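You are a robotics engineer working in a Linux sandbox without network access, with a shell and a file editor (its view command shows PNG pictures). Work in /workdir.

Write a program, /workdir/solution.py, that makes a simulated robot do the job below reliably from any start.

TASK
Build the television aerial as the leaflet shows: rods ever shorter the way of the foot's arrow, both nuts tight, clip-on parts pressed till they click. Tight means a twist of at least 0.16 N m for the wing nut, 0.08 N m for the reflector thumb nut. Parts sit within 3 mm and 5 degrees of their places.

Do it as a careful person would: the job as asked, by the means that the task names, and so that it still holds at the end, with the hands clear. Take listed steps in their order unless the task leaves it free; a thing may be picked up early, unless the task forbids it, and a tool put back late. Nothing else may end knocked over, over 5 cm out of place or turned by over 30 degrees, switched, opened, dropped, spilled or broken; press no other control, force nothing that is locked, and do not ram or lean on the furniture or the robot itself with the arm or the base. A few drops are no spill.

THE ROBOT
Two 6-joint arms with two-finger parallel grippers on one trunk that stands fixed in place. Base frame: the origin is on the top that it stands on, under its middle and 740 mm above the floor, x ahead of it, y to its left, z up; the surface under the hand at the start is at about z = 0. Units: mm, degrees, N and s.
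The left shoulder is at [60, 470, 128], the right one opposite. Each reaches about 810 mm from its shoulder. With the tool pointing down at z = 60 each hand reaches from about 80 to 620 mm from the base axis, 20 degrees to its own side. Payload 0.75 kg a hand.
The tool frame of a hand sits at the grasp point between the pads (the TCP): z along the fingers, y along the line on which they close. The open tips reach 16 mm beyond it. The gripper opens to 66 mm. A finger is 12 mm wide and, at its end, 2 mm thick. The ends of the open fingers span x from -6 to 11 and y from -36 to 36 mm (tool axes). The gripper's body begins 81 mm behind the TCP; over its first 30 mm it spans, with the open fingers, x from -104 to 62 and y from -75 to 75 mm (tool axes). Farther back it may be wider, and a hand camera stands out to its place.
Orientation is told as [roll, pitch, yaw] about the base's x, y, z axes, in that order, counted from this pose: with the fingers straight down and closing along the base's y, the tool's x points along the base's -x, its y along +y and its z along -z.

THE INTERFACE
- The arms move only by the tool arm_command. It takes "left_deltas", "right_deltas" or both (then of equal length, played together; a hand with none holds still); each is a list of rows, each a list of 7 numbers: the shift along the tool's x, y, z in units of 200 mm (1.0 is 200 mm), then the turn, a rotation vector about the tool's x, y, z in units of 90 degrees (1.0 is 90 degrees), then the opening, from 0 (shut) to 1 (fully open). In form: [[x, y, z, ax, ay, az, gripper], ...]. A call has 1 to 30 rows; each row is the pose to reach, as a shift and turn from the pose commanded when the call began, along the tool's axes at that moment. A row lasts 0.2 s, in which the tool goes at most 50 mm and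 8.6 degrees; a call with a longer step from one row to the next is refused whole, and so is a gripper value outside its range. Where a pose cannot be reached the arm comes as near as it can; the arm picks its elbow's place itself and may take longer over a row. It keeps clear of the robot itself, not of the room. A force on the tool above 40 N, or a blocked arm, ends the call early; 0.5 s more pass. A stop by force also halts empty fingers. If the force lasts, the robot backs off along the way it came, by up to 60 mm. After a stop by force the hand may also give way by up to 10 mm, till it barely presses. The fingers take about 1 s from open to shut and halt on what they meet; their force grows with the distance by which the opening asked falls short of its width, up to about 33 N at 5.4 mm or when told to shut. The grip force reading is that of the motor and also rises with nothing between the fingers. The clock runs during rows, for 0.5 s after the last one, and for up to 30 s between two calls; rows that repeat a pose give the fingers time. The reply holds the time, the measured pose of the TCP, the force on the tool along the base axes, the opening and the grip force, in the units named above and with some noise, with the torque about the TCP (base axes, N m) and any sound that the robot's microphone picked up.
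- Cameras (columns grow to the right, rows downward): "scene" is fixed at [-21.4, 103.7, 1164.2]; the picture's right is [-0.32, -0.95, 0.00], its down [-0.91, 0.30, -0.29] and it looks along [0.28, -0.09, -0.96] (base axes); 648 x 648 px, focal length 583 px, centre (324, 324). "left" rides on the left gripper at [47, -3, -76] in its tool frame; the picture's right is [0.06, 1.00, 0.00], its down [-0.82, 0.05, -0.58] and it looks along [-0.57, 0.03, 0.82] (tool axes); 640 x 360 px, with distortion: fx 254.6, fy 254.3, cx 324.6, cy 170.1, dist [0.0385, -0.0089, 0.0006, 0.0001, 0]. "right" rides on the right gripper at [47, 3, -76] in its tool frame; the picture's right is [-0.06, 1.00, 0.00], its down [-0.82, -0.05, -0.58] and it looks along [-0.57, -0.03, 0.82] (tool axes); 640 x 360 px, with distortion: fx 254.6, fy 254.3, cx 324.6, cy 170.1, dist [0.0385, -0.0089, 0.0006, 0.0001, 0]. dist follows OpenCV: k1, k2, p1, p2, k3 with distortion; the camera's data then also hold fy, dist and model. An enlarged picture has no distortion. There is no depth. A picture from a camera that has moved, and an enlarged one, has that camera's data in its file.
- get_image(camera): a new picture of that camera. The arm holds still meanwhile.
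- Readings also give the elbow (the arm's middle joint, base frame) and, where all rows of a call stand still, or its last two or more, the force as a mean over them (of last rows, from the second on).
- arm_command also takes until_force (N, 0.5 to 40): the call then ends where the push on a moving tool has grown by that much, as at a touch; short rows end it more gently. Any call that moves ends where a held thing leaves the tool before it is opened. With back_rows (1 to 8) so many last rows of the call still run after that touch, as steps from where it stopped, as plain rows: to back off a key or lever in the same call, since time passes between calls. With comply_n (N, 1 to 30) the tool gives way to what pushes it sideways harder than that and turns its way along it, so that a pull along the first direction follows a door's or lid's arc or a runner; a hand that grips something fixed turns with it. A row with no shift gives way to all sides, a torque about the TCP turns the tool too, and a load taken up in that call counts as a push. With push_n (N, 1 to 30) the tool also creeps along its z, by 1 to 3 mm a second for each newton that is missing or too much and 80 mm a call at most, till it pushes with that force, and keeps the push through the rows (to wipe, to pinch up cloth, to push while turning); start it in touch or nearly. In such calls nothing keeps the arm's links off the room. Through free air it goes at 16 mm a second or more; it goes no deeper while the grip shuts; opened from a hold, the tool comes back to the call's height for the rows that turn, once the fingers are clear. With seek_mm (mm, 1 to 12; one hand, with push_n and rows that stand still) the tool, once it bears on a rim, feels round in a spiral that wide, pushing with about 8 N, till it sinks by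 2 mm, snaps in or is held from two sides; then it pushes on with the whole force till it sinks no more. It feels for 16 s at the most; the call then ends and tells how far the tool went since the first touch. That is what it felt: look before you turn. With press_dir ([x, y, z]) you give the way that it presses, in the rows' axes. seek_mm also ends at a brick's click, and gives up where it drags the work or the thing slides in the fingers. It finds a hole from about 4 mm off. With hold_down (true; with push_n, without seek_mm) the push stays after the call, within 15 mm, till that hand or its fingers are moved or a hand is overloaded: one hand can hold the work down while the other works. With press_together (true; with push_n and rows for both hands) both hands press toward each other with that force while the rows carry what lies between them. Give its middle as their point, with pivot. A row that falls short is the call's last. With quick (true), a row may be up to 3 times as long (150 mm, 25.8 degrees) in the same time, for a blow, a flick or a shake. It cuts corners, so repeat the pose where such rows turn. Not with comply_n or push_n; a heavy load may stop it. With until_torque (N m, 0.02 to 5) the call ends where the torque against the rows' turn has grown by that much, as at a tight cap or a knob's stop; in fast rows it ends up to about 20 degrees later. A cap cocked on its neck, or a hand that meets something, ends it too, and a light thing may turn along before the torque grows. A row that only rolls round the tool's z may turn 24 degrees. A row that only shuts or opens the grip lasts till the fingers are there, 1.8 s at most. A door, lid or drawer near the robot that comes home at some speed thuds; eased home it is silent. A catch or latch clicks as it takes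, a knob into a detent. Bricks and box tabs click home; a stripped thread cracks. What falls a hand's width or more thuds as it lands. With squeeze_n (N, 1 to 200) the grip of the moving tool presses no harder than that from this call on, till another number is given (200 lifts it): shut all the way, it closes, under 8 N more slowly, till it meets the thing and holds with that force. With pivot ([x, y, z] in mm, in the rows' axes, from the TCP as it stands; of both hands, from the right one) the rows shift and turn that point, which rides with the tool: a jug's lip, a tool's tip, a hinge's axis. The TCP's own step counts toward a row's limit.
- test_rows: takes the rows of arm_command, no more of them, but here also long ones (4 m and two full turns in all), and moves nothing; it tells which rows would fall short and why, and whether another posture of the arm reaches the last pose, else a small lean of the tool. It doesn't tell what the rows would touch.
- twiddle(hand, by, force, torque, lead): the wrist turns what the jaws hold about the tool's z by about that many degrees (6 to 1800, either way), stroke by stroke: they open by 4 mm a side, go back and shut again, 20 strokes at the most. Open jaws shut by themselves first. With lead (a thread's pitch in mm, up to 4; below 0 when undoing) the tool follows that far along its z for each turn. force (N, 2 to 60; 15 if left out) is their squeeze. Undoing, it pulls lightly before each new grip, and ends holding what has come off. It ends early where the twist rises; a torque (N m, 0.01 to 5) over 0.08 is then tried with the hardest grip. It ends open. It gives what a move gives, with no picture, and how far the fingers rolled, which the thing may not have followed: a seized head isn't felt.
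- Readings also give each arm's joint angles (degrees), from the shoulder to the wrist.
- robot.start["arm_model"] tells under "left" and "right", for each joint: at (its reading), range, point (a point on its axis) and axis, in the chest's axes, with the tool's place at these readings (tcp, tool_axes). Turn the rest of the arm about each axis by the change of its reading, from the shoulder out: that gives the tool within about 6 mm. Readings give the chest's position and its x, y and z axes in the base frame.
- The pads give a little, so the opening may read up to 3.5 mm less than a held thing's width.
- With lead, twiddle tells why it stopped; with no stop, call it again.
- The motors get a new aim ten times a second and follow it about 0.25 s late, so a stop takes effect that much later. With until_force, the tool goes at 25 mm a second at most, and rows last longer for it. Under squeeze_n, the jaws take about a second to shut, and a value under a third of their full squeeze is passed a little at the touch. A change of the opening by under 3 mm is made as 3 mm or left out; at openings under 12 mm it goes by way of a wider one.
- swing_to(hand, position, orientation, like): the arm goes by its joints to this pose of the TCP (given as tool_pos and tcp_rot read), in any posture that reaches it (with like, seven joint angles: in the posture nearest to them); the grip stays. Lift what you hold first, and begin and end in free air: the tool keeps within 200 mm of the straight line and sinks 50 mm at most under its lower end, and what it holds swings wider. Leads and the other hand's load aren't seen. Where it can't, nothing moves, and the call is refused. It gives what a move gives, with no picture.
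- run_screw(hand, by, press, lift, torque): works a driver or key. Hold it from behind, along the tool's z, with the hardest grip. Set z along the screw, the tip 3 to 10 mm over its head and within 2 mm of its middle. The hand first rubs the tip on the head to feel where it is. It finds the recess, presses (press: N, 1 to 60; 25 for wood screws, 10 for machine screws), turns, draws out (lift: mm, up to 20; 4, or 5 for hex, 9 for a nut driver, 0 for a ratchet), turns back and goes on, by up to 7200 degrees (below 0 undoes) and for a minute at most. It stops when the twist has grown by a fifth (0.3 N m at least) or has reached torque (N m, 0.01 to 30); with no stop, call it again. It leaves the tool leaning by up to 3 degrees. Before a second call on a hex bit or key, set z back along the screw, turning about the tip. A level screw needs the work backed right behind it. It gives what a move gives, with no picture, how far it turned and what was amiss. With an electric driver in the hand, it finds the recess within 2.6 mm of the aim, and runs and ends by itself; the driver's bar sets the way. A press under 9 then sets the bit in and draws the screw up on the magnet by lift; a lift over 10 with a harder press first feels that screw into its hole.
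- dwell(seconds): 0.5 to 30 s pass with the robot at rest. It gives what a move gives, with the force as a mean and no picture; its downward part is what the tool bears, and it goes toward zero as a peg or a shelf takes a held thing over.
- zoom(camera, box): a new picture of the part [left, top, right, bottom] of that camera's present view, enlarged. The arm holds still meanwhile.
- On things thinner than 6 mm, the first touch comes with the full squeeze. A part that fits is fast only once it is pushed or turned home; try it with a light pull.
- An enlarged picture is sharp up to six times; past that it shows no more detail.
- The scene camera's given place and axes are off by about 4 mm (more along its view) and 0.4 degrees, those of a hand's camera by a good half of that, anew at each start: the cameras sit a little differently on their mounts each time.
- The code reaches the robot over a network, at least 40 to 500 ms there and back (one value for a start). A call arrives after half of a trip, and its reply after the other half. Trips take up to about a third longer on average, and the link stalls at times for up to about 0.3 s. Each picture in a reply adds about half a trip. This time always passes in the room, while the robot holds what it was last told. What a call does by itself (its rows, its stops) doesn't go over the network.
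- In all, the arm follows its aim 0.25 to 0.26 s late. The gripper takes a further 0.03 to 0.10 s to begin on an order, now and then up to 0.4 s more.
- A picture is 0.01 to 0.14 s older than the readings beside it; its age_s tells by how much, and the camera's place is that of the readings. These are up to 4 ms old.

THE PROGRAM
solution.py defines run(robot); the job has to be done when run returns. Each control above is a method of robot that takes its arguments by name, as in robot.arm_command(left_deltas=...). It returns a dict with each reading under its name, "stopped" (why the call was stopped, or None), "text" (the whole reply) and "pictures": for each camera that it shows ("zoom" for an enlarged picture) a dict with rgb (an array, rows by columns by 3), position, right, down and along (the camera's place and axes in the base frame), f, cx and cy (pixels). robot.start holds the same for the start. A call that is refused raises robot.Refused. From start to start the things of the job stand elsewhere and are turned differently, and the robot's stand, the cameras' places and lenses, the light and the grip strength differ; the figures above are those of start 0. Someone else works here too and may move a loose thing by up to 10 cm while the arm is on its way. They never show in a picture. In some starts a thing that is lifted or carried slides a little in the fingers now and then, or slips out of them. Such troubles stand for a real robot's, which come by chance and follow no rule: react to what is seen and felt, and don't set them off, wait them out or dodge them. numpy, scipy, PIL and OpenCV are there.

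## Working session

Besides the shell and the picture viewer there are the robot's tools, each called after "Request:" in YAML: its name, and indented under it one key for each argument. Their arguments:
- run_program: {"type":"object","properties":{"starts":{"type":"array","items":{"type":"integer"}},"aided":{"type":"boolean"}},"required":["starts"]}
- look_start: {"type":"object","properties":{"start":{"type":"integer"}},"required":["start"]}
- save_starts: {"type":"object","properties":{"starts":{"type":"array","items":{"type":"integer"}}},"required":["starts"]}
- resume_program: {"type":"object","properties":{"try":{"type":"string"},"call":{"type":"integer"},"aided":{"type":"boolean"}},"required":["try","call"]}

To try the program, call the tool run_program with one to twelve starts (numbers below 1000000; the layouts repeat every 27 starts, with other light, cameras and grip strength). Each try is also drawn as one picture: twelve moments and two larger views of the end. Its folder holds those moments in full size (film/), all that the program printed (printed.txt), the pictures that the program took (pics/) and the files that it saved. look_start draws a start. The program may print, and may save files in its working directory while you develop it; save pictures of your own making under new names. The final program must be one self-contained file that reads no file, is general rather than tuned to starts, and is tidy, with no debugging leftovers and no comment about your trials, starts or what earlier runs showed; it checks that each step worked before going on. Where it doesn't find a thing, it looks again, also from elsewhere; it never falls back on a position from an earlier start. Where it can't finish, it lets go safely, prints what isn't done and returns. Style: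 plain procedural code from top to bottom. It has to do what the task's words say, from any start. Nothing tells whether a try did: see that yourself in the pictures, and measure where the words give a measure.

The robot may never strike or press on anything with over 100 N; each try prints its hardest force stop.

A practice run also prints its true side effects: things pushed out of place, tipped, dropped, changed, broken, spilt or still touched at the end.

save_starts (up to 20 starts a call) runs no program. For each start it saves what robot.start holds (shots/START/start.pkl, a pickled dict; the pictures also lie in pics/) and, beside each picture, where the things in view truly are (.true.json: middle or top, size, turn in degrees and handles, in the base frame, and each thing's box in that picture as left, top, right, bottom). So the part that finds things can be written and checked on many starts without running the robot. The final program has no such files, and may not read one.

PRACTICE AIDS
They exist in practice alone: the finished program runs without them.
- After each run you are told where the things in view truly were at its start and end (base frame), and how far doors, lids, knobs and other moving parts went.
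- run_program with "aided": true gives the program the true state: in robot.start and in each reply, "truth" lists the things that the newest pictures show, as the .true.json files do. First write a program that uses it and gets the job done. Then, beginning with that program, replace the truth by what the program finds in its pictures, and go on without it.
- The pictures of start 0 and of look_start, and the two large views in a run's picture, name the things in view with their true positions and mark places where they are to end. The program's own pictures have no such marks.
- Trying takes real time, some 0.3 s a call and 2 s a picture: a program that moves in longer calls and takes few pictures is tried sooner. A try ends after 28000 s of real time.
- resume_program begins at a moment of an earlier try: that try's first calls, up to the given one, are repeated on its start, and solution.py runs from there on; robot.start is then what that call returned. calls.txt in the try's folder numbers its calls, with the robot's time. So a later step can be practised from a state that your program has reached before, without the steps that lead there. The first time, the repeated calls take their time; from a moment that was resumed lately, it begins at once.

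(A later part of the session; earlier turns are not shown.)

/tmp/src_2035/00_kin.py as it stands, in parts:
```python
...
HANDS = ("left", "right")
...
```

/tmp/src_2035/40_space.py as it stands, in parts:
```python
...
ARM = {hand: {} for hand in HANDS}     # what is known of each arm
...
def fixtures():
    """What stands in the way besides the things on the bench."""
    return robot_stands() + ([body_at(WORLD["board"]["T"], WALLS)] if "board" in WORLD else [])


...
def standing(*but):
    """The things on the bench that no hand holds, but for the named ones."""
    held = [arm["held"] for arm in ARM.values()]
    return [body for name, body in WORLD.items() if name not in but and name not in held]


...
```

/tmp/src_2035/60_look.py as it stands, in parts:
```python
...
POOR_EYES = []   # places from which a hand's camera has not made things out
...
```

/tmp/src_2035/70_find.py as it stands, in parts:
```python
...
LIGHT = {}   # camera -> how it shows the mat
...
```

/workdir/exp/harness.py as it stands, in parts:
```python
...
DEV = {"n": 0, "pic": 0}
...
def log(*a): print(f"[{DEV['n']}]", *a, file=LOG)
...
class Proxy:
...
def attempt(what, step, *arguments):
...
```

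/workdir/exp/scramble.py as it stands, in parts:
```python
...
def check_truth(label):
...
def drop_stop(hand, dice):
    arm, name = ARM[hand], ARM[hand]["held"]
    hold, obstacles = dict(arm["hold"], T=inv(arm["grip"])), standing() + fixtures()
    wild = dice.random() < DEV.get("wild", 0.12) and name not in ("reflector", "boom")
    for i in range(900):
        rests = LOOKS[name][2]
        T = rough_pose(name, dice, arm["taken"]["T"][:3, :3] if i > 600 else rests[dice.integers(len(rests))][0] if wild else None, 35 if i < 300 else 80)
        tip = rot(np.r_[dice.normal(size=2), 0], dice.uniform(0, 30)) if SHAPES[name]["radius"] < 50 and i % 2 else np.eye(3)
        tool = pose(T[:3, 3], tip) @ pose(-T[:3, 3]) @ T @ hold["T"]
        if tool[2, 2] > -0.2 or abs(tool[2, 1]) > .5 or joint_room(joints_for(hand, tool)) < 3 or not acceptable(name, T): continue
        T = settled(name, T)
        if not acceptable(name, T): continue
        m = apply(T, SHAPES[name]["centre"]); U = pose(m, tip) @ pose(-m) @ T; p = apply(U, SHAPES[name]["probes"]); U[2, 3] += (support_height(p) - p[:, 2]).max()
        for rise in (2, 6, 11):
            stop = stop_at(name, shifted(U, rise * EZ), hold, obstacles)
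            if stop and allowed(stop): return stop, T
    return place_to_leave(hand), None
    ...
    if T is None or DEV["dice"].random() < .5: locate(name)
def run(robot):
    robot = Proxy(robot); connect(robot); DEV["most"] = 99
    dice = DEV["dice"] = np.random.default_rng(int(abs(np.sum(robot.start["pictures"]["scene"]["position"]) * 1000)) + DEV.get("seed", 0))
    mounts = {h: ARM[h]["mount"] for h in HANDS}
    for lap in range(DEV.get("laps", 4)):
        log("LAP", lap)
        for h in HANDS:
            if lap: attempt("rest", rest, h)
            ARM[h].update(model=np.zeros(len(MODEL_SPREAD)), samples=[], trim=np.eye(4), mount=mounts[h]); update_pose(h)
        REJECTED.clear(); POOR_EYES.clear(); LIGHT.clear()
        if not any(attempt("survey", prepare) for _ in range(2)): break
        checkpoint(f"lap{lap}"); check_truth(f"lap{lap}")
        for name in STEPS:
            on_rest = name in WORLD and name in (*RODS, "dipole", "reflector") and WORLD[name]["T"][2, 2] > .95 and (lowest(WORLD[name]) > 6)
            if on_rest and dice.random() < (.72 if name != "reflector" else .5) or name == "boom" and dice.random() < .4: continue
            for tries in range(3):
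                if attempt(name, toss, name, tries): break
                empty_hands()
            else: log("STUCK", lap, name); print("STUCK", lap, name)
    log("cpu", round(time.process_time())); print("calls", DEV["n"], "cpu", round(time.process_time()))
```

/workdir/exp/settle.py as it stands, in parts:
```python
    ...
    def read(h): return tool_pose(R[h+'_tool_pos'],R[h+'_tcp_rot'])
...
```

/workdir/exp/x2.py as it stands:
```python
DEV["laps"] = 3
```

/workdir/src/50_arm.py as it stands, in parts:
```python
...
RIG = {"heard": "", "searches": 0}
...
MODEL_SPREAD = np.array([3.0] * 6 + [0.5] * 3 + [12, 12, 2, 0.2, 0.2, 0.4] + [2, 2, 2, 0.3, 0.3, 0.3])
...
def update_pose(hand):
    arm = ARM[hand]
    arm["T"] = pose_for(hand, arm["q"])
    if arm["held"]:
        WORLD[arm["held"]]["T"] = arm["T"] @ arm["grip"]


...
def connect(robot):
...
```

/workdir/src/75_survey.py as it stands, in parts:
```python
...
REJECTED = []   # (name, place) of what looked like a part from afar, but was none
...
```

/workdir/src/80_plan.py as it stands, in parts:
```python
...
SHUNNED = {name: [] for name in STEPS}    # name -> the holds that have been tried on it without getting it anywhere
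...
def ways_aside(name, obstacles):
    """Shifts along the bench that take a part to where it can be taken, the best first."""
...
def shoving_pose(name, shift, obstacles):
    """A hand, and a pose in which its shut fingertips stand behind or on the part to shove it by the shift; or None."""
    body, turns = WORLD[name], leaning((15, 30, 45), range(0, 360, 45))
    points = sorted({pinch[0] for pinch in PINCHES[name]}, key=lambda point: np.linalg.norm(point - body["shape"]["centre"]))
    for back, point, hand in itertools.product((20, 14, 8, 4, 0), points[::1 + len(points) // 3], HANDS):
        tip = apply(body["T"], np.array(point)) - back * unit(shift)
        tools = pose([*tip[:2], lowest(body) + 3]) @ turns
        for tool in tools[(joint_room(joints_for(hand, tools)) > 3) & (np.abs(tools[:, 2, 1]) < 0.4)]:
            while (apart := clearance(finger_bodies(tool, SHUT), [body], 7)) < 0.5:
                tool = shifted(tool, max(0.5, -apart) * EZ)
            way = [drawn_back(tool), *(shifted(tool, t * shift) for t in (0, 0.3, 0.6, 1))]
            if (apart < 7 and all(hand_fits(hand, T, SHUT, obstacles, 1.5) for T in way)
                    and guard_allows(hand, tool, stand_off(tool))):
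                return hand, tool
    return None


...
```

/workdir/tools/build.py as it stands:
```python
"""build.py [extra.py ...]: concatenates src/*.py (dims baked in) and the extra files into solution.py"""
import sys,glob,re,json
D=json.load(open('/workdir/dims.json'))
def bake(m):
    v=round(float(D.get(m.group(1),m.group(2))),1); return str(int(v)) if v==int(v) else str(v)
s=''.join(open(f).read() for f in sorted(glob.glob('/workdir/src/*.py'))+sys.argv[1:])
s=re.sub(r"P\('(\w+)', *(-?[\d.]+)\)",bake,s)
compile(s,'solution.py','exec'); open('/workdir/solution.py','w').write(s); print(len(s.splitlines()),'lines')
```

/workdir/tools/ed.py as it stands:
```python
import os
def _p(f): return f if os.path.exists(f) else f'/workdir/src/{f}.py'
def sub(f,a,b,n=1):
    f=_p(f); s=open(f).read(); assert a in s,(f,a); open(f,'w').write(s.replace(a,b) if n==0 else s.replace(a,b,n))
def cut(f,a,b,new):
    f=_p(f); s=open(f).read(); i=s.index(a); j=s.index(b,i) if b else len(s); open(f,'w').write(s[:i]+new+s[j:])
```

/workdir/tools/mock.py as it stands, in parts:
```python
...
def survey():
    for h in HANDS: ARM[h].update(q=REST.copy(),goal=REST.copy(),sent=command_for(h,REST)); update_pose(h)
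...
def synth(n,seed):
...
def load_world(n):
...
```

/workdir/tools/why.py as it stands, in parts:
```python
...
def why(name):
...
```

```bash
sleep 570; ls /tmp/mock/out_* | wc -l; cat /tmp/mock/out_* | cut -c1-260
```

```text
26
--- 0:216
calls 820 cpu 107 picks 23 shoves [] aside [] nowhere [] explored 2 hits {}
--- 11:200
calls 808 cpu 97 picks 22 shoves [] aside [] nowhere [] explored 2 hits {('left', None, 'board', 'pick_up'): -2.7}
--- 12:201
calls 843 cpu 107 picks 24 shoves [] aside ['lid'] nowhere [] explored 0 hits {}
--- 13:202
calls 803 cpu 122 picks 22 shoves [] aside [] nowhere [] explored 1 hits {}
--- 14:203
calls 735 cpu 103 picks 19 shoves [] aside [] nowhere [] explored 0 hits {('right', None, 'board', 'pick_up'): -2.7}
--- 15:204
calls 877 cpu 109 picks 25 shoves [] aside ['lid'] nowhere [] explored 1 hits {('right', None, 'board', 'pick_up'): -2.8}
--- 16:205
calls 792 cpu 99 picks 22 shoves [] aside [] nowhere [] explored 0 hits {}
--- 17:206
calls 847 cpu 147 picks 24 shoves [] aside [] nowhere [] explored 2 hits {}
--- 18:207
calls 813 cpu 112 picks 23 shoves [] aside [] nowhere ['go_and_look', 'go_and_look'] explored 0 hits {}
--- 19:208
calls 892 cpu 124 picks 26 shoves [] aside [] nowhere [] explored 2 hits {('right', None, 'board', 'pick_up'): -2.7}
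--- 1:217
calls 855 cpu 129 picks 24 shoves [] aside ['cap'] nowhere [] explored 1 hits {('right', None, 'board', 'pick_up'): -2.7}
--- 20:209
calls 879 cpu 123 picks 25 shoves [] aside [] nowhere [] explored 1 hits {('left', None, 'board', 'pick_up'): -2.8}
--- 21:210
calls 855 cpu 107 picks 24 shoves [] aside [] nowhere [] explored 0 hits {('left', None, 'board', 'pick_up'): -2.8}
--- 22:211
calls 814 cpu 140 picks 22 shoves ['wing'] aside ['balun'] nowhere [] explored 0 hits {('right', None, 'board', 'pick_up'): -2.7}
--- 23:212
calls 807 cpu 131 picks 22 shoves [] aside ['lid'] nowhere [] explored 1 hits {('left', None, 'board', 'pick_up'): -2.7}
--- 24:213
calls 850 cpu 133 picks 24 shoves [] aside ['lid'] nowhere [] explored 1 hits {('left', None, 'board', 'pick_up'): -2.7}
--- 25:214
calls 846 cpu 114 picks 24 shoves [] aside [] nowhere [] explored 3 hits {('left', None, 'board', 'pick_up'): -2.8}
--- 26:215
calls 880 cpu 143 picks 24 shoves ['boom'] aside [] nowhere [] explored 1 hits {('right', None, 'board', 'pick_up'): -2.7}
--- 2:218
calls 867 cpu 140 picks 25 shoves [] aside ['green'] nowhere [] explored 1 hits {('right', None, 'tray', 'pick_up'): -2.7}
--- 3:219
[273] thumb nut: there is no way to take the thumb nut
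[278] thumb nut: there is no way to take the thumb nut
[282] thumb nut: there is no way to take the thumb nut
[286] thumb nut: there is no way to take the thumb nut
given up after reflector
calls 286 cpu 286 picks 8 shoves ['thumb', 'thumb', 'thumb', 'thumb'] aside [] nowhere [] explored 0 hits {}
--- 4:220
calls 926 cpu 145 picks 28 shoves [] aside [] nowhere [] explored 0 hits {('right', None, 'board', 'pick_up'): -2.7}
--- 5:221
calls 747 cpu 94 picks 20 shoves [] aside [] nowhere [] explored 0 hits {('left', None, 'board', 'pick_up'): -2.7}
--- 6:222
calls 802 cpu 128 picks 22 shoves [] aside [] nowhere [] explored 0 hits {}
--- 7:223
calls 840 cpu 130 picks 24 shoves [] aside ['balun'] nowhere [] explored 1 hits {('left', None, 'board', 'pick_up'): -2.7}
--- 8:224
--- 9:225
```

```bash
cd /workdir; grep -n "placed thumb\|placed boom\|shov" /tmp/mock/log3:219.txt /tmp/mock/log26:215.txt /tmp/mock/log22:211.txt | cut -c1-200 | head -30; cat > /tmp/s2.py <<'E'
import sys; sys.argv=['x']; exec(open('/workdir/tools/mock.py').read().split("if __name__")[0])
from collections import Counter
exec("def why"+open('/workdir/tools/why.py').read().split("def why")[1].split("if __name__")[0])
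load_world(3); synth(3,219); survey(); why('thumb nut')
name='thumb nut'; obs=standing(name)+fixtures(); ways=ways_aside(name,obs); print(np.round(ways))
E
python /tmp/s2.py
```

```text
/tmp/mock/log3:219.txt:1:[0] placed boom [158.71   6.43  18.93] [-0.03  0.09  1.  ]
/tmp/mock/log3:219.txt:11:[0] placed thumb nut [ 158.74 -373.46    7.  ] [0. 0. 1.]
/tmp/mock/log3:219.txt:92:[273] > shove thumb nut
/tmp/mock/log3:219.txt:93:[273] > shoving_pose thumb nut [-25.   43.3   0. ] [23]
/tmp/mock/log3:219.txt:94:[273] > shoving_pose thumb nut [-12.5   21.65   0.  ] [23]
/tmp/mock/log3:219.txt:95:[273] > shoving_pose thumb nut [ 0. 50.  0.] [23]
/tmp/mock/log3:219.txt:96:[273] < shove TROUBLE there is no way to take the thumb nut
/tmp/mock/log3:219.txt:104:[278] > shove thumb nut
/tmp/mock/log3:219.txt:105:[278] > shoving_pose thumb nut [-25.   43.3   0. ] [23]
/tmp/mock/log3:219.txt:106:[278] > shoving_pose thumb nut [-12.5   21.65   0.  ] [23]
/tmp/mock/log3:219.txt:107:[278] > shoving_pose thumb nut [ 0. 50.  0.] [23]
/tmp/mock/log3:219.txt:108:[278] < shove TROUBLE there is no way to take the thumb nut
/tmp/mock/log3:219.txt:116:[282] > shove thumb nut
/tmp/mock/log3:219.txt:117:[282] > shoving_pose thumb nut [-25.   43.3   0. ] [23]
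/tmp/mock/log3:219.txt:118:[282] > shoving_pose thumb nut [-12.5   21.65   0.  ] [23]
/tmp/mock/log3:219.txt:119:[282] > shoving_pose thumb nut [ 0. 50.  0.] [23]
/tmp/mock/log3:219.txt:120:[282] < shove TROUBLE there is no way to take the thumb nut
/tmp/mock/log3:219.txt:128:[286] > shove thumb nut
/tmp/mock/log3:219.txt:129:[286] > shoving_pose thumb nut [-25.   43.3   0. ] [23]
/tmp/mock/log3:219.txt:130:[286] > shoving_pose thumb nut [-12.5   21.65   0.  ] [23]
/tmp/mock/log3:219.txt:131:[286] > shoving_pose thumb nut [ 0. 50.  0.] [23]
/tmp/mock/log3:219.txt:132:[286] < shove TROUBLE there is no way to take the thumb nut
/tmp/mock/log26:215.txt:1:[0] placed boom [ 89.46 -30.58  12.15] [0. 0. 1.]
/tmp/mock/log26:215.txt:11:[0] placed thumb nut [ 212.88 -235.23   15.  ] [0. 0. 1.]
/tmp/mock/log26:215.txt:28:[47] > shove boom
/tmp/mock/log26:215.txt:29:[47] > shoving_pose boom [ -0. -50.   0.] [23]
/tmp/mock/log26:215.txt:30:[47] < shoving_pose ('left', array([[ -0.97,   0.01,  -0.22,  95.97],
/tmp/mock/log22:211.txt:1:[0] placed boom [203.96 -89.33  20.14] [0. 0. 1.]
/tmp/mock/log22:211.txt:10:[0] placed thumb nut [ 304.42 -378.16   14.99] [0. 0. 1.]
/tmp/mock/log22:211.txt:52:[143] > shove wing nut
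--- thumb nut at [ 159. -373.    7.] board [ 399.2 -181.3    6.8] R [[-0.27, 0.96, 0.0], [-0.96, -0.27, -0.0], [-0.0, -0.0, 1.0]] shoulder dist [849, 138]
   near {'board': 3.5, 'wing nut': 30.4, 'fix2': 20.2}
   {('room', 'right', 16.1): 97, ('guard', 'right', 16.1): 15}
[[-12.  22.   0.]
 [-25.  43.   0.]]
```

```bash
cd /workdir; python - <<'E'
import sys; sys.path.insert(0,'tools')
from ed import *
sub('80_plan','(20, 14, 8, 4, 0), points','(20, 14, 8, 4, 0, -5), points')
s=open('exp/scramble.py').read()
s=s.replace('''wild = dice.random() < DEV.get("wild", 0.12) and name not in ("reflector", "boom")''','''wild = dice.random() < DEV.get("wild", 0.12) * (2.5 if name == "reflector" else 1) and name != "boom"''')
s=s.replace("def run(robot):\n    robot = Proxy(robot); connect(robot); DEV[\"most\"] = 99","_job = run\ndef run(robot):\n    raw = robot; robot = Proxy(robot); connect(robot); DEV[\"most\"] = 99")
s=s.replace('''    log("cpu", round(time.process_time())); print("calls"''','''    if DEV.get("job"):
        global connect_again
        def connect_again(robot):
            for h in HANDS:
                attempt("rest", rest, h)
                ARM[h].update(model=np.zeros(len(MODEL_SPREAD)), samples=[], trim=np.eye(4), mount=mounts[h]); update_pose(h)
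            REJECTED.clear(); POOR_EYES.clear(); LIGHT.clear(); RIG.update(heard="", searches=0)
            for v in SHUNNED.values(): v.clear()
            DEV.update(fails=100, most=108); log("JOB"); print("JOB at", DEV["n"])
        def checked_prepare():
            _prepare(); check_truth("job")
        _prepare = prepare
        globals().update(connect=connect_again, prepare=checked_prepare)
        return _job(raw)
    log("cpu", round(time.process_time())); print("calls"''')
open('exp/scramble.py','w').write(s)
open('exp/x2.py','w').write('DEV["laps"] = 1; DEV["job"] = True; DEV["wild"] = 0.15\n')
E
sed -n '/^_job = run/,$p' exp/scramble.py; cat /tmp/mock/out_* | tail -30 | cut -c1-200
```

```text
_job = run
def run(robot):
    raw = robot; robot = Proxy(robot); connect(robot); DEV["most"] = 99
    dice = DEV["dice"] = np.random.default_rng(int(abs(np.sum(robot.start["pictures"]["scene"]["position"]) * 1000)) + DEV.get("seed", 0))
    mounts = {h: ARM[h]["mount"] for h in HANDS}
    for lap in range(DEV.get("laps", 4)):
        log("LAP", lap)
        for h in HANDS:
            if lap: attempt("rest", rest, h)
            ARM[h].update(model=np.zeros(len(MODEL_SPREAD)), samples=[], trim=np.eye(4), mount=mounts[h]); update_pose(h)
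        REJECTED.clear(); POOR_EYES.clear(); LIGHT.clear()
        if not any(attempt("survey", prepare) for _ in range(2)): break
        checkpoint(f"lap{lap}"); check_truth(f"lap{lap}")
        for name in STEPS:
            on_rest = name in WORLD and name in (*RODS, "dipole", "reflector") and WORLD[name]["T"][2, 2] > .95 and (lowest(WORLD[name]) > 6)
            if on_rest and dice.random() < (.72 if name != "reflector" else .5) or name == "boom" and dice.random() < .4: continue
            for tries in range(3):
                if attempt(name, toss, name, tries): break
                empty_hands()
            else: log("STUCK", lap, name); print("STUCK", lap, name)
    if DEV.get("job"):
        global connect_again
        def connect_again(robot):
            for h in HANDS:
                attempt("rest", rest, h)
                ARM[h].update(model=np.zeros(len(MODEL_SPREAD)), samples=[], trim=np.eye(4), mount=mounts[h]); update_pose(h)
            REJECTED.clear(); POOR_EYES.clear(); LIGHT.clear(); RIG.update(heard="", searches=0)
            for v in SHUNNED.values(): v.clear()
            DEV.update(fails=100, most=108); log("JOB"); print("JOB at", DEV["n"])
        def checked_prepare():
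            _prepare(); check_truth("job")
        _prepare = prepare
        globals().update(connect=connect_again, prepare=checked_prepare)
        return _job(raw)
    log("cpu", round(time.process_time())); print("calls", DEV["n"], "cpu", round(time.process_time()))
calls 814 cpu 140 picks 22 shoves ['wing'] aside ['balun'] nowhere [] explored 0 hits {('right', None, 'board', 'pick_up'): -2.7}
--- 23:212
calls 807 cpu 131 picks 22 shoves [] aside ['lid'] nowhere [] explored 1 hits {('left', None, 'board', 'pick_up'): -2.7}
--- 24:213
calls 850 cpu 133 picks 24 shoves [] aside ['lid'] nowhere [] explored 1 hits {('left', None, 'board', 'pick_up'): -2.7}
--- 25:214
calls 846 cpu 114 picks 24 shoves [] aside [] nowhere [] explored 3 hits {('left', None, 'board', 'pick_up'): -2.8}
--- 26:215
calls 880 cpu 143 picks 24 shoves ['boom'] aside [] nowhere [] explored 1 hits {('right', None, 'board', 'pick_up'): -2.7}
--- 2:218
calls 867 cpu 140 picks 25 shoves [] aside ['green'] nowhere [] explored 1 hits {('right', None, 'tray', 'pick_up'): -2.7}
--- 3:219
[273] thumb nut: there is no way to take the thumb nut
[278] thumb nut: there is no way to take the thumb nut
[282] thumb nut: there is no way to take the thumb nut
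[286] thumb nut: there is no way to take the thumb nut
given up after reflector
calls 286 cpu 286 picks 8 shoves ['thumb', 'thumb', 'thumb', 'thumb'] aside [] nowhere [] explored 0 hits {}
--- 4:220
calls 926 cpu 145 picks 28 shoves [] aside [] nowhere [] explored 0 hits {('right', None, 'board', 'pick_up'): -2.7}
--- 5:221
calls 747 cpu 94 picks 20 shoves [] aside [] nowhere [] explored 0 hits {('left', None, 'board', 'pick_up'): -2.7}
--- 6:222
calls 802 cpu 128 picks 22 shoves [] aside [] nowhere [] explored 0 hits {}
--- 7:223
calls 840 cpu 130 picks 24 shoves [] aside ['balun'] nowhere [] explored 1 hits {('left', None, 'board', 'pick_up'): -2.7}
--- 8:224
calls 888 cpu 160 picks 26 shoves [] aside [] nowhere [] explored 1 hits {('right', None, 'board', 'pick_up'): -2.7, ('left', None, 'board', 'pick_up'): -2.7}
--- 9:225
calls 845 cpu 121 picks 24 shoves [] aside ['lid'] nowhere [] explored 0 hits {}
```

```bash
cd /workdir; for i in $(seq 57); do pgrep -f tools/mock.py >/dev/null || break; sleep 10; done; for s in $(seq 226 235); do cut -c1-220 /tmp/mock/out_$((s%27)):$s; done
```

```text
--- 10:226
calls 866 cpu 160 picks 25 shoves [] aside [] nowhere [] explored 0 hits {}
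--- 11:227
calls 963 cpu 152 picks 29 shoves [] aside ['blue', 'balun', 'lid'] nowhere [] explored 1 hits {}
--- 12:228
calls 827 cpu 112 picks 23 shoves [] aside [] nowhere [] explored 2 hits {('right', None, 'board', 'pick_up'): -2.7}
--- 13:229
calls 822 cpu 116 picks 23 shoves [] aside ['balun'] nowhere [] explored 2 hits {}
--- 14:230
calls 858 cpu 105 picks 24 shoves [] aside [] nowhere [] explored 0 hits {}
--- 15:231
calls 780 cpu 114 picks 21 shoves [] aside [] nowhere [] explored 0 hits {}
--- 16:232
calls 766 cpu 123 picks 20 shoves [] aside [] nowhere [] explored 0 hits {('right', None, 'board', 'pick_up'): -2.7}
--- 17:233
calls 823 cpu 136 picks 23 shoves [] aside ['yellow'] nowhere [] explored 0 hits {}
--- 18:234
calls 763 cpu 96 picks 20 shoves [] aside [] nowhere [] explored 2 hits {('left', None, 'board', 'pick_up'): -2.7}
--- 19:235
```

```bash
cd /workdir; pgrep -fa tools/mock.py; cut -c1-220 /tmp/mock/out_19:235; ls resume.txt 2>&1; cat exp/x2.py; python tools/build.py exp/harness.py exp/gen.py exp/scramble.py exp/x2.py; python -c "import ast;ast.parse(open('solution.py').read());print('ok')"; ls runs | tail -3; cp -r src /tmp/src_0010
```

```text
--- 19:235
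calls 823 cpu 146 picks 23 shoves [] aside ['cap'] nowhere [] explored 0 hits {('right', None, 'board', 'pick_up'): -2.7}
ls: cannot access 'resume.txt': No such file or directory
DEV["laps"] = 1; DEV["job"] = True; DEV["wild"] = 0.15
3110 lines
ok
057_start301
057_start302
058_start301
```

Request:
run_program:
  starts: [310,311,312,313,314,315,316,317,318,319]
  aided: true

```text
start 310: the program ran to its end; ended at 3007 s after 1662 calls; force stops 0; side effects: none; picture: runs/059_start310/film.png
truly, at the start (base frame, mm): aerial boom middle [218.0, 17.0, 20.0], turned -96.0 degrees; boom clamp middle [163.0, -235.0, 9.0], turned 81.0 degrees; reflector grid middle [360.0, 425.0, 58.0], turned -90.0 degrees; balun board middle [445.0, 491.0, 21.0], turned 178.0 degrees; aerial mast middle [139.0, 282.0, 15.0], turned 27.0 degrees; wing nut middle [193.0, -387.0, 15.0], turned 25.0 degrees; red aerial rod middle [191.0, -283.0, 15.0], turned 83.0 degrees; orange aerial rod middle [385.0, -225.0, 21.0], turned -90.0 degrees; yellow aerial rod middle [385.0, -400.0, 21.0], turned -90.0 degrees; green aerial rod middle [385.0, -295.0, 21.0], turned -90.0 degrees; blue aerial rod middle [472.0, -340.0, 15.0], turned -96.0 degrees; white aerial rod middle [385.0, -260.0, 21.0], turned -90.0 degrees; reflector thumb nut middle [264.0, -337.0, 15.0], turned -90.0 degrees; dipole loop middle [360.0, 350.0, 26.0], turned -90.0 degrees; grey dipole lid middle [380.0, 267.0, 13.0], turned 160.0 degrees; red dust cap middle [491.0, 270.0, 17.0], turned 70.0 degrees
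truly, at the end (base frame, mm): aerial boom middle [365.0, 31.0, 130.0], turned -90.0 degrees; boom clamp middle [365.0, 31.0, 131.0], turned -89.0 degrees; reflector grid middle [366.0, 215.0, 171.0], turned -90.0 degrees; balun board middle [365.0, 151.0, 156.0], turned -90.0 degrees; aerial mast middle [365.0, 30.0, 83.0], turned 90.0 degrees; wing nut middle [365.0, 30.0, 145.0], turned 85.0 degrees; red aerial rod middle [365.0, 86.0, 134.0], turned 90.0 degrees; orange aerial rod middle [365.0, -13.0, 134.0], turned 89.0 degrees; yellow aerial rod middle [365.0, -53.0, 134.0], turned 90.0 degrees; green aerial rod middle [365.0, -93.0, 134.0], turned 90.0 degrees; blue aerial rod middle [365.0, -132.0, 134.0], turned 90.0 degrees; white aerial rod middle [365.0, -170.0, 134.0], turned 90.0 degrees; reflector thumb nut middle [366.0, 201.0, 143.0], turned -81.0 degrees; dipole loop middle [366.0, 151.0, 139.0], turned 90.0 degrees; grey dipole lid middle [366.0, 151.0, 155.0], turned -90.0 degrees; red dust cap middle [366.0, 151.0, 169.0], turned -66.0 degrees
[178] thumb nut: the thumb nut does not lie as it did
JOB at 374
The aerial is built.
calls 1662 cpu 618

start 311: the program ran to its end; ended at 3527 s after 1985 calls; force stops 2, the hardest at 40 N; side effects: none; picture: runs/059_start311/film.png
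truly, at the start (base frame, mm): aerial boom middle [205.0, -80.0, 20.0], turned -90.0 degrees; boom clamp middle [220.0, -527.0, 11.0], turned 89.0 degrees; reflector grid middle [403.0, 315.0, 58.0], turned -87.0 degrees; balun board middle [519.0, 187.0, 21.0], turned 136.0 degrees; aerial mast middle [149.0, 237.0, 16.0], turned 52.0 degrees; wing nut middle [265.0, -479.0, 15.0], turned -16.0 degrees; red aerial rod middle [385.0, -430.0, 21.0], turned -90.0 degrees; orange aerial rod middle [385.0, -325.0, 21.0], turned -90.0 degrees; yellow aerial rod middle [385.0, -500.0, 21.0], turned -90.0 degrees; green aerial rod middle [385.0, -395.0, 21.0], turned -90.0 degrees; blue aerial rod middle [385.0, -465.0, 21.0], turned -90.0 degrees; white aerial rod middle [385.0, -360.0, 21.0], turned -90.0 degrees; reflector thumb nut middle [187.0, -424.0, 15.0], turned -106.0 degrees; dipole loop middle [360.0, 250.0, 26.0], turned -90.0 degrees; grey dipole lid middle [326.0, 167.0, 13.0], turned -54.0 degrees; red dust cap middle [415.0, 152.0, 17.0], turned 142.0 degrees
truly, at the end (base frame, mm): aerial boom middle [365.0, -71.0, 130.0], turned -90.0 degrees; boom clamp middle [365.0, -70.0, 131.0], turned -90.0 degrees; reflector grid middle [366.0, 114.0, 171.0], turned -91.0 degrees; balun board middle [366.0, 50.0, 156.0], turned -90.0 degrees; aerial mast middle [365.0, -70.0, 83.0], turned 90.0 degrees; wing nut middle [365.0, -70.0, 145.0], turned 83.0 degrees; red aerial rod middle [365.0, -16.0, 134.0], turned -91.0 degrees; orange aerial rod middle [365.0, -115.0, 134.0], turned 89.0 degrees; yellow aerial rod middle [364.0, -155.0, 134.0], turned 90.0 degrees; green aerial rod middle [364.0, -195.0, 134.0], turned 89.0 degrees; blue aerial rod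 middle [364.0, -234.0, 134.0], turned 89.0 degrees; white aerial rod middle [364.0, -272.0, 134.0], turned 89.0 degrees; reflector thumb nut middle [366.0, 99.0, 143.0], turned -13.0 degrees; dipole loop middle [366.0, 49.0, 139.0], turned -91.0 degrees; grey dipole lid middle [366.0, 49.0, 155.0], turned 89.0 degrees; red dust cap middle [366.0, 49.0, 169.0], turned 87.0 degrees
[257] wing nut: the right arm was stopped: stopped in row 1 (right hand): the force on the tool passed its limit at 40 N (the readings are from after the stop); the commanded pose is now the measured one
[304] wing nut: the right arm was stopped: stopped in row 4 (right hand): the held thing left the tool; the commanded pose is now the measured one
[426] wing nut: the right arm was stopped: stopped in row 3 (right hand): the force on the tool passed its limit at 40 N (the readings are from after the stop); the commanded pose is now the measured one
STUCK 0 wing nut
JOB at 634
[907] wing nut: the wing nut is not in the fingers
The aerial is built.
calls 1985 cpu 563

start 312: the program ran to its end; ended at 3758 s after 2008 calls; force stops 0; side effects: none; picture: runs/059_start312/film.png
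truly, at the start (base frame, mm): aerial boom middle [197.0, 209.0, 20.0], turned -176.0 degrees; boom clamp middle [60.0, -183.0, 6.0], turned -47.0 degrees; reflector grid middle [360.0, 425.0, 58.0], turned -90.0 degrees; balun board middle [400.0, 285.0, 24.0], turned -90.0 degrees; aerial mast middle [206.0, 335.0, 19.0], turned 113.0 degrees; wing nut middle [199.0, -252.0, 15.0], turned -34.0 degrees; red aerial rod middle [385.0, -330.0, 21.0], turned -90.0 degrees; orange aerial rod middle [385.0, -225.0, 21.0], turned -90.0 degrees; yellow aerial rod middle [385.0, -400.0, 21.0], turned -90.0 degrees; green aerial rod middle [385.0, -295.0, 21.0], turned -90.0 degrees; blue aerial rod middle [385.0, -365.0, 21.0], turned -90.0 degrees; white aerial rod middle [385.0, -260.0, 21.0], turned -90.0 degrees; reflector thumb nut middle [173.0, -388.0, 15.0], turned -164.0 degrees; dipole loop middle [360.0, 350.0, 26.0], turned -90.0 degrees; grey dipole lid middle [315.0, 285.0, 13.0], turned -90.0 degrees; red dust cap middle [521.0, 393.0, 7.0], turned -90.0 degrees
truly, at the end (base frame, mm): aerial boom middle [365.0, 31.0, 130.0], turned -89.0 degrees; boom clamp middle [365.0, 30.0, 131.0], turned 91.0 degrees; reflector grid middle [363.0, 215.0, 171.0], turned -89.0 degrees; balun board middle [364.0, 151.0, 156.0], turned 90.0 degrees; aerial mast middle [365.0, 30.0, 83.0], turned 91.0 degrees; wing nut middle [365.0, 30.0, 145.0], turned 119.0 degrees; red aerial rod middle [364.0, 86.0, 134.0], turned 91.0 degrees; orange aerial rod middle [365.0, -13.0, 134.0], turned 90.0 degrees; yellow aerial rod middle [366.0, -53.0, 134.0], turned 91.0 degrees; green aerial rod middle [366.0, -93.0, 134.0], turned 91.0 degrees; blue aerial rod middle [366.0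, -132.0, 134.0], turned -89.0 degrees; white aerial rod middle [367.0, -170.0, 134.0], turned -90.0 degrees; reflector thumb nut middle [363.0, 201.0, 143.0], turned -71.0 degrees; dipole loop middle [364.0, 151.0, 139.0], turned 91.0 degrees; grey dipole lid middle [364.0, 151.0, 155.0], turned 91.0 degrees; red dust cap middle [364.0, 151.0, 169.0], turned 38.0 degrees
JOB at 569
[889] wing nut: the wing nut is not in the fingers
The aerial is built.
calls 2008 cpu 564

start 313: the program ran to its end; ended at 1702 s after 1050 calls; force stops 0; side effects: leads side board is still touched; picture: runs/059_start313/film.png
truly, at the start (base frame, mm): aerial boom middle [172.0, -34.0, 20.0], turned -83.0 degrees; boom clamp middle [141.0, -318.0, 6.0], turned -117.0 degrees; reflector grid middle [360.0, 425.0, 58.0], turned -90.0 degrees; balun board middle [523.0, 374.0, 21.0], turned 75.0 degrees; aerial mast middle [127.0, 295.0, 14.0], turned 146.0 degrees; wing nut middle [238.0, -410.0, 15.0], turned 42.0 degrees; red aerial rod middle [385.0, -330.0, 21.0], turned -90.0 degrees; orange aerial rod middle [385.0, -225.0, 21.0], turned -90.0 degrees; yellow aerial rod middle [385.0, -400.0, 21.0], turned -90.0 degrees; green aerial rod middle [385.0, -295.0, 21.0], turned -90.0 degrees; blue aerial rod middle [385.0, -365.0, 21.0], turned -90.0 degrees; white aerial rod middle [357.0, -255.0, 15.0], turned 177.0 degrees; reflector thumb nut middle [186.0, -401.0, 15.0], turned 177.0 degrees; dipole loop middle [360.0, 350.0, 26.0], turned -90.0 degrees; grey dipole lid middle [338.0, 258.0, 13.0], turned -66.0 degrees; red dust cap middle [498.0, 320.0, 17.0], turned 11.0 degrees
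truly, at the end (base frame, mm): aerial boom middle [365.0, 30.0, 130.0], turned -90.0 degrees; boom clamp middle [365.0, 29.0, 131.0], turned 90.0 degrees; reflector grid middle [395.0, 430.0, 58.0], turned -92.0 degrees; balun board middle [438.0, 219.0, 24.0], turned -35.0 degrees; aerial mast middle [365.0, 30.0, 83.0], turned 90.0 degrees; wing nut middle [250.0, -464.0, 7.0], turned 25.0 degrees; red aerial rod middle [385.0, -330.0, 21.0], turned -90.0 degrees; orange aerial rod middle [226.0, 3.0, 21.0], turned -180.0 degrees; yellow aerial rod middle [385.0, -400.0, 21.0], turned -90.0 degrees; green aerial rod middle [264.0, -223.0, 21.0], turned -156.0 degrees; blue aerial rod middle [385.0, -365.0, 21.0], turned -90.0 degrees; white aerial rod middle [216.0, -328.0, 15.0], turned -40.0 degrees; reflector thumb nut middle [222.0, -292.0, 15.0], turned -90.0 degrees; dipole loop middle [360.0, 350.0, 26.0], turned -90.0 degrees; grey dipole lid middle [320.0, 268.0, 13.0], turned -10.0 degrees; red dust cap middle [528.0, 246.0, 9.0], turned 110.0 degrees
JOB at 469
[835] wing nut: the fingers do not get to the wing nut
[861] wing nut: there is no room for the fingers at the wing nut
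[882] wing nut: there is no room for the fingers at the wing nut
[911] wing nut: the fingers do not get to the wing nut
[936] wing nut: there is no room for the fingers at the wing nut
[965] wing nut: the fingers do not get to the wing nut
[997] wing nut: the fingers do not get to the wing nut
[1021] wing nut: there is no room for the fingers at the wing nut
[1050] wing nut: the fingers do not get to the wing nut
given up after clamp
calls 1050 cpu 368

start 314: the program ran to its end; ended at 3658 s after 1947 calls; force stops 1, the hardest at 41 N; side effects: aerial lid is still touched; picture: runs/059_start314/film.png
truly, at the start (base frame, mm): aerial boom middle [205.0, 20.0, 20.0], turned -90.0 degrees; boom clamp middle [91.0, -182.0, 6.0], turned -123.0 degrees; reflector grid middle [405.0, 448.0, 58.0], turned 100.0 degrees; balun board middle [428.0, 291.0, 24.0], turned -37.0 degrees; aerial mast middle [177.0, 280.0, 18.0], turned -134.0 degrees; wing nut middle [180.0, -366.0, 15.0], turned -53.0 degrees; red aerial rod middle [385.0, -330.0, 21.0], turned -90.0 degrees; orange aerial rod middle [385.0, -225.0, 21.0], turned -90.0 degrees; yellow aerial rod middle [385.0, -400.0, 21.0], turned -90.0 degrees; green aerial rod middle [385.0, -295.0, 21.0], turned -90.0 degrees; blue aerial rod middle [385.0, -365.0, 21.0], turned -90.0 degrees; white aerial rod middle [385.0, -260.0, 21.0], turned -90.0 degrees; reflector thumb nut middle [217.0, -246.0, 15.0], turned 59.0 degrees; dipole loop middle [360.0, 350.0, 26.0], turned -90.0 degrees; grey dipole lid middle [315.0, 285.0, 13.0], turned -90.0 degrees; red dust cap middle [478.0, 274.0, 17.0], turned -76.0 degrees
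truly, at the end (base frame, mm): aerial boom middle [317.0, 190.0, 130.0], turned -73.0 degrees; boom clamp middle [317.0, 190.0, 131.0], turned 107.0 degrees; reflector grid middle [263.0, 367.0, 171.0], turned -73.0 degrees; balun board middle [282.0, 305.0, 156.0], turned -73.0 degrees; aerial mast middle [317.0, 190.0, 83.0], turned 107.0 degrees; wing nut middle [317.0, 190.0, 145.0], turned 154.0 degrees; red aerial rod middle [378.0, -314.0, 21.0], turned -90.0 degrees; orange aerial rod middle [377.0, -209.0, 21.0], turned -90.0 degrees; yellow aerial rod middle [378.0, -384.0, 21.0], turned -90.0 degrees; green aerial rod middle [330.0, -264.0, 21.0], turned -89.0 degrees; blue aerial rod middle [378.0, -349.0, 21.0], turned -90.0 degrees; white aerial rod middle [378.0, -244.0, 21.0], turned -90.0 degrees; reflector thumb nut middle [267.0, 353.0, 143.0], turned -130.0 degrees; dipole loop middle [282.0, 305.0, 139.0], turned -73.0 degrees; grey dipole lid middle [380.0, 177.0, 185.0], turned -91.0 degrees; red dust cap middle [449.0, 406.0, 17.0], turned 132.0 degrees
JOB at 369
[640] wing nut: the wing nut is not in the fingers
[1331] lid: the left arm was stopped: stopped in row 9 (left hand): the force on the tool passed its limit at 41 N (the readings are from after the stop); the commanded pose is now the measured one
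[1446] lid: the lid and its place are not to be made out
[1525] lid: the lid and its place are not to be made out
[1607] lid: the lid and its place are not to be made out
[1690] lid: the lid and its place are not to be made out
[1779] lid: the lid and its place are not to be made out
[1866] lid: the lid and its place are not to be made out
[1947] lid: the lid and its place are not to be made out
given up after balun
calls 1947 cpu 681

start 315: the program ran to its end; ended at 3484 s after 2026 calls; force stops 0; side effects: none; picture: runs/059_start315/film.png
truly, at the start (base frame, mm): aerial boom middle [228.0, -92.0, 20.0], turned 105.0 degrees; boom clamp middle [250.0, -340.0, 14.0], turned -59.0 degrees; reflector grid middle [360.0, 325.0, 58.0], turned -90.0 degrees; balun board middle [383.0, 194.0, 24.0], turned -84.0 degrees; aerial mast middle [139.0, 184.0, 14.0], turned 3.0 degrees; wing nut middle [171.0, -373.0, 15.0], turned -176.0 degrees; red aerial rod middle [385.0, -430.0, 21.0], turned -90.0 degrees; orange aerial rod middle [385.0, -325.0, 21.0], turned -90.0 degrees; yellow aerial rod middle [385.0, -500.0, 21.0], turned -90.0 degrees; green aerial rod middle [385.0, -395.0, 21.0], turned -90.0 degrees; blue aerial rod middle [385.0, -465.0, 21.0], turned -90.0 degrees; white aerial rod middle [410.0, -356.0, 15.0], turned -2.0 degrees; reflector thumb nut middle [224.0, -519.0, 15.0], turned 179.0 degrees; dipole loop middle [360.0, 250.0, 26.0], turned -90.0 degrees; grey dipole lid middle [309.0, 165.0, 13.0], turned -32.0 degrees; red dust cap middle [435.0, 205.0, 17.0], turned -135.0 degrees
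truly, at the end (base frame, mm): aerial boom middle [365.0, -71.0, 130.0], turned -90.0 degrees; boom clamp middle [365.0, -71.0, 131.0], turned -90.0 degrees; reflector grid middle [365.0, 114.0, 171.0], turned -90.0 degrees; balun board middle [365.0, 49.0, 156.0], turned 90.0 degrees; aerial mast middle [365.0, -71.0, 83.0], turned 90.0 degrees; wing nut middle [365.0, -71.0, 145.0], turned -150.0 degrees; red aerial rod middle [365.0, -16.0, 134.0], turned 90.0 degrees; orange aerial rod middle [365.0, -115.0, 134.0], turned 89.0 degrees; yellow aerial rod middle [365.0, -155.0, 134.0], turned 90.0 degrees; green aerial rod middle [365.0, -195.0, 134.0], turned 90.0 degrees; blue aerial rod middle [365.0, -234.0, 134.0], turned 90.0 degrees; white aerial rod middle [365.0, -272.0, 134.0], turned 90.0 degrees; reflector thumb nut middle [365.0, 99.0, 143.0], turned -126.0 degrees; dipole loop middle [365.0, 49.0, 139.0], turned 90.0 degrees; grey dipole lid middle [365.0, 49.0, 155.0], turned 90.0 degrees; red dust cap middle [365.0, 49.0, 169.0], turned 152.0 degrees
[225] wing nut: the wing nut is not in the fingers
JOB at 691
[1525] lid: the left arm was stopped: stopped in row 10 (left hand): the held thing left the tool; the commanded pose is now the measured one
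The aerial is built.
calls 2026 cpu 529

start 316: the program ran to its end; ended at 3111 s after 1713 calls; force stops 0; side effects: none; picture: runs/059_start316/film.png
truly, at the start (base frame, mm): aerial boom middle [205.0, 20.0, 20.0], turned -90.0 degrees; boom clamp middle [128.0, -186.0, 6.0], turned -44.0 degrees; reflector grid middle [453.0, 443.0, 58.0], turned 91.0 degrees; balun board middle [436.0, 251.0, 24.0], turned 133.0 degrees; aerial mast middle [151.0, 288.0, 16.0], turned -126.0 degrees; wing nut middle [225.0, -250.0, 15.0], turned -92.0 degrees; red aerial rod middle [385.0, -330.0, 21.0], turned -90.0 degrees; orange aerial rod middle [385.0, -225.0, 21.0], turned -90.0 degrees; yellow aerial rod middle [385.0, -400.0, 21.0], turned -90.0 degrees; green aerial rod middle [61.0, -302.0, 7.0], turned -66.0 degrees; blue aerial rod middle [385.0, -365.0, 21.0], turned -90.0 degrees; white aerial rod middle [385.0, -260.0, 21.0], turned -90.0 degrees; reflector thumb nut middle [247.0, -409.0, 15.0], turned -87.0 degrees; dipole loop middle [360.0, 350.0, 26.0], turned -90.0 degrees; grey dipole lid middle [315.0, 285.0, 13.0], turned -90.0 degrees; red dust cap middle [488.0, 285.0, 17.0], turned 66.0 degrees
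truly, at the end (base frame, mm): aerial boom middle [365.0, 30.0, 130.0], turned -89.0 degrees; boom clamp middle [365.0, 30.0, 131.0], turned -89.0 degrees; reflector grid middle [363.0, 214.0, 171.0], turned -90.0 degrees; balun board middle [364.0, 149.0, 156.0], turned -90.0 degrees; aerial mast middle [365.0, 30.0, 83.0], turned 91.0 degrees; wing nut middle [365.0, 30.0, 145.0], turned -15.0 degrees; red aerial rod middle [364.0, 85.0, 134.0], turned 91.0 degrees; orange aerial rod middle [366.0, -14.0, 134.0], turned 90.0 degrees; yellow aerial rod middle [366.0, -54.0, 134.0], turned 90.0 degrees; green aerial rod middle [366.0, -94.0, 134.0], turned -89.0 degrees; blue aerial rod middle [367.0, -133.0, 134.0], turned 90.0 degrees; white aerial rod middle [367.0, -171.0, 134.0], turned 91.0 degrees; reflector thumb nut middle [363.0, 200.0, 143.0], turned 44.0 degrees; dipole loop middle [364.0, 150.0, 139.0], turned 90.0 degrees; grey dipole lid middle [364.0, 150.0, 155.0], turned -90.0 degrees; red dust cap middle [364.0, 150.0, 169.0], turned -6.0 degrees
JOB at 307
The aerial is built.
calls 1713 cpu 489

start 317: the program ran to its end; ended at 4421 s after 1928 calls; force stops 0; side effects: none; picture: runs/059_start317/film.png
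truly, at the start (base frame, mm): aerial boom middle [205.0, 120.0, 20.0], turned -90.0 degrees; boom clamp middle [18.0, -163.0, 6.0], turned -43.0 degrees; reflector grid middle [360.0, 525.0, 58.0], turned -90.0 degrees; balun board middle [517.0, 424.0, 22.0], turned -13.0 degrees; aerial mast middle [217.0, 353.0, 19.0], turned -116.0 degrees; red aerial rod middle [385.0, -230.0, 21.0], turned -90.0 degrees; orange aerial rod middle [385.0, -125.0, 21.0], turned -90.0 degrees; yellow aerial rod middle [271.0, -310.0, 15.0], turned -89.0 degrees; green aerial rod middle [385.0, -195.0, 21.0], turned -90.0 degrees; blue aerial rod middle [385.0, -265.0, 21.0], turned -90.0 degrees; white aerial rod middle [385.0, -160.0, 21.0], turned -90.0 degrees; reflector thumb nut middle [179.0, -264.0, 15.0], turned 58.0 degrees; dipole loop middle [360.0, 450.0, 26.0], turned -90.0 degrees; grey dipole lid middle [340.0, 375.0, 13.0], turned -142.0 degrees; red dust cap middle [385.0, 579.0, 17.0], turned -89.0 degrees; aerial foot middle [365.0, 130.0, 28.0], turned -90.0 degrees
truly, at the end (base frame, mm): aerial boom middle [365.0, 130.0, 130.0], turned -89.0 degrees; boom clamp middle [365.0, 131.0, 131.0], turned -90.0 degrees; reflector grid middle [364.0, 314.0, 171.0], turned -90.0 degrees; balun board middle [364.0, 250.0, 156.0], turned -90.0 degrees; aerial mast middle [365.0, 130.0, 83.0], turned 90.0 degrees; wing nut middle [365.0, 130.0, 145.0], turned -63.0 degrees; red aerial rod middle [364.0, 185.0, 134.0], turned 91.0 degrees; orange aerial rod middle [365.0, 86.0, 134.0], turned 90.0 degrees; yellow aerial rod middle [366.0, 46.0, 134.0], turned -90.0 degrees; green aerial rod middle [366.0, 6.0, 134.0], turned -90.0 degrees; blue aerial rod middle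 [366.0, -33.0, 134.0], turned 91.0 degrees; white aerial rod middle [367.0, -71.0, 134.0], turned 90.0 degrees; reflector thumb nut middle [363.0, 300.0, 143.0], turned 144.0 degrees; dipole loop middle [364.0, 250.0, 139.0], turned 90.0 degrees; grey dipole lid middle [364.0, 250.0, 155.0], turned 90.0 degrees; red dust cap middle [364.0, 250.0, 169.0], turned 99.0 degrees
[113] clamp: the clamp does not lie as it did
JOB at 445
The aerial is built.
calls 1928 cpu 702

start 318: the program ran to its end; ended at 3718 s after 1920 calls; force stops 0; side effects: none; picture: runs/059_start318/film.png
truly, at the start (base frame, mm): aerial boom middle [205.0, 120.0, 20.0], turned -90.0 degrees; boom clamp middle [160.0, -81.0, 11.0], turned -22.0 degrees; reflector grid middle [422.0, 509.0, 58.0], turned -90.0 degrees; balun board middle [407.0, 367.0, 24.0], turned 18.0 degrees; aerial mast middle [194.0, 381.0, 19.0], turned -13.0 degrees; wing nut middle [162.0, -216.0, 7.0], turned -2.0 degrees; red aerial rod middle [385.0, -230.0, 21.0], turned -90.0 degrees; orange aerial rod middle [351.0, -106.0, 15.0], turned -65.0 degrees; yellow aerial rod middle [385.0, -300.0, 21.0], turned -90.0 degrees; green aerial rod middle [385.0, -195.0, 21.0], turned -90.0 degrees; blue aerial rod middle [385.0, -265.0, 21.0], turned -90.0 degrees; white aerial rod middle [385.0, -160.0, 21.0], turned -90.0 degrees; reflector thumb nut middle [231.0, -302.0, 15.0], turned -33.0 degrees; dipole loop middle [360.0, 450.0, 26.0], turned -90.0 degrees; grey dipole lid middle [294.0, 359.0, 13.0], turned -175.0 degrees; red dust cap middle [418.0, 599.0, 7.0], turned 176.0 degrees
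truly, at the end (base frame, mm): aerial boom middle [365.0, 130.0, 130.0], turned -90.0 degrees; boom clamp middle [365.0, 131.0, 131.0], turned -90.0 degrees; reflector grid middle [366.0, 315.0, 171.0], turned -90.0 degrees; balun board middle [365.0, 250.0, 156.0], turned -91.0 degrees; aerial mast middle [365.0, 130.0, 83.0], turned 90.0 degrees; wing nut middle [365.0, 130.0, 145.0], turned -61.0 degrees; red aerial rod middle [365.0, 185.0, 134.0], turned -90.0 degrees; orange aerial rod middle [365.0, 86.0, 134.0], turned -90.0 degrees; yellow aerial rod middle [365.0, 46.0, 134.0], turned 90.0 degrees; green aerial rod middle [364.0, 6.0, 134.0], turned 89.0 degrees; blue aerial rod middle [364.0, -33.0, 134.0], turned 90.0 degrees; white aerial rod middle [364.0, -71.0, 134.0], turned 90.0 degrees; reflector thumb nut middle [365.0, 300.0, 143.0], turned -115.0 degrees; dipole loop middle [365.0, 250.0, 139.0], turned 90.0 degrees; grey dipole lid middle [365.0, 250.0, 155.0], turned 90.0 degrees; red dust cap middle [365.0, 250.0, 169.0], turned -154.0 degrees
JOB at 589
The aerial is built.
calls 1920 cpu 583

start 319: the program ran to its end; ended at 4084 s after 2220 calls; force stops 0; side effects: none; picture: runs/059_start319/film.png
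truly, at the start (base frame, mm): aerial boom middle [186.0, -98.0, 20.0], turned -112.0 degrees; boom clamp middle [203.0, -535.0, 9.0], turned 118.0 degrees; reflector grid middle [360.0, 325.0, 58.0], turned -90.0 degrees; balun board middle [377.0, 183.0, 24.0], turned -76.0 degrees; aerial mast middle [146.0, 261.0, 15.0], turned 161.0 degrees; wing nut middle [201.0, -423.0, 15.0], turned 82.0 degrees; red aerial rod middle [385.0, -430.0, 21.0], turned -90.0 degrees; orange aerial rod middle [350.0, -318.0, 15.0], turned -38.0 degrees; yellow aerial rod middle [323.0, -510.0, 15.0], turned 64.0 degrees; green aerial rod middle [385.0, -395.0, 21.0], turned -90.0 degrees; blue aerial rod middle [385.0, -465.0, 21.0], turned -90.0 degrees; white aerial rod middle [385.0, -360.0, 21.0], turned -90.0 degrees; reflector thumb nut middle [162.0, -376.0, 8.0], turned -93.0 degrees; dipole loop middle [360.0, 250.0, 26.0], turned -90.0 degrees; grey dipole lid middle [315.0, 185.0, 13.0], turned -90.0 degrees; red dust cap middle [508.0, 199.0, 17.0], turned 169.0 degrees
truly, at the end (base frame, mm): aerial boom middle [365.0, -70.0, 130.0], turned -90.0 degrees; boom clamp middle [365.0, -70.0, 131.0], turned -90.0 degrees; reflector grid middle [366.0, 114.0, 171.0], turned -90.0 degrees; balun board middle [366.0, 50.0, 156.0], turned -90.0 degrees; aerial mast middle [365.0, -70.0, 83.0], turned 90.0 degrees; wing nut middle [365.0, -70.0, 145.0], turned -132.0 degrees; red aerial rod middle [366.0, -15.0, 134.0], turned 89.0 degrees; orange aerial rod middle [365.0, -114.0, 134.0], turned 90.0 degrees; yellow aerial rod middle [365.0, -154.0, 134.0], turned 90.0 degrees; green aerial rod middle [365.0, -194.0, 134.0], turned 90.0 degrees; blue aerial rod middle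 [364.0, -233.0, 134.0], turned 90.0 degrees; white aerial rod middle [364.0, -271.0, 134.0], turned 90.0 degrees; reflector thumb nut middle [366.0, 100.0, 143.0], turned -104.0 degrees; dipole loop middle [366.0, 50.0, 139.0], turned -90.0 degrees; grey dipole lid middle [366.0, 50.0, 155.0], turned 89.0 degrees; red dust cap middle [366.0, 50.0, 169.0], turned 36.0 degrees
JOB at 545
[808] wing nut: the fingers do not get to the wing nut
The aerial is built.
calls 2220 cpu 683
```

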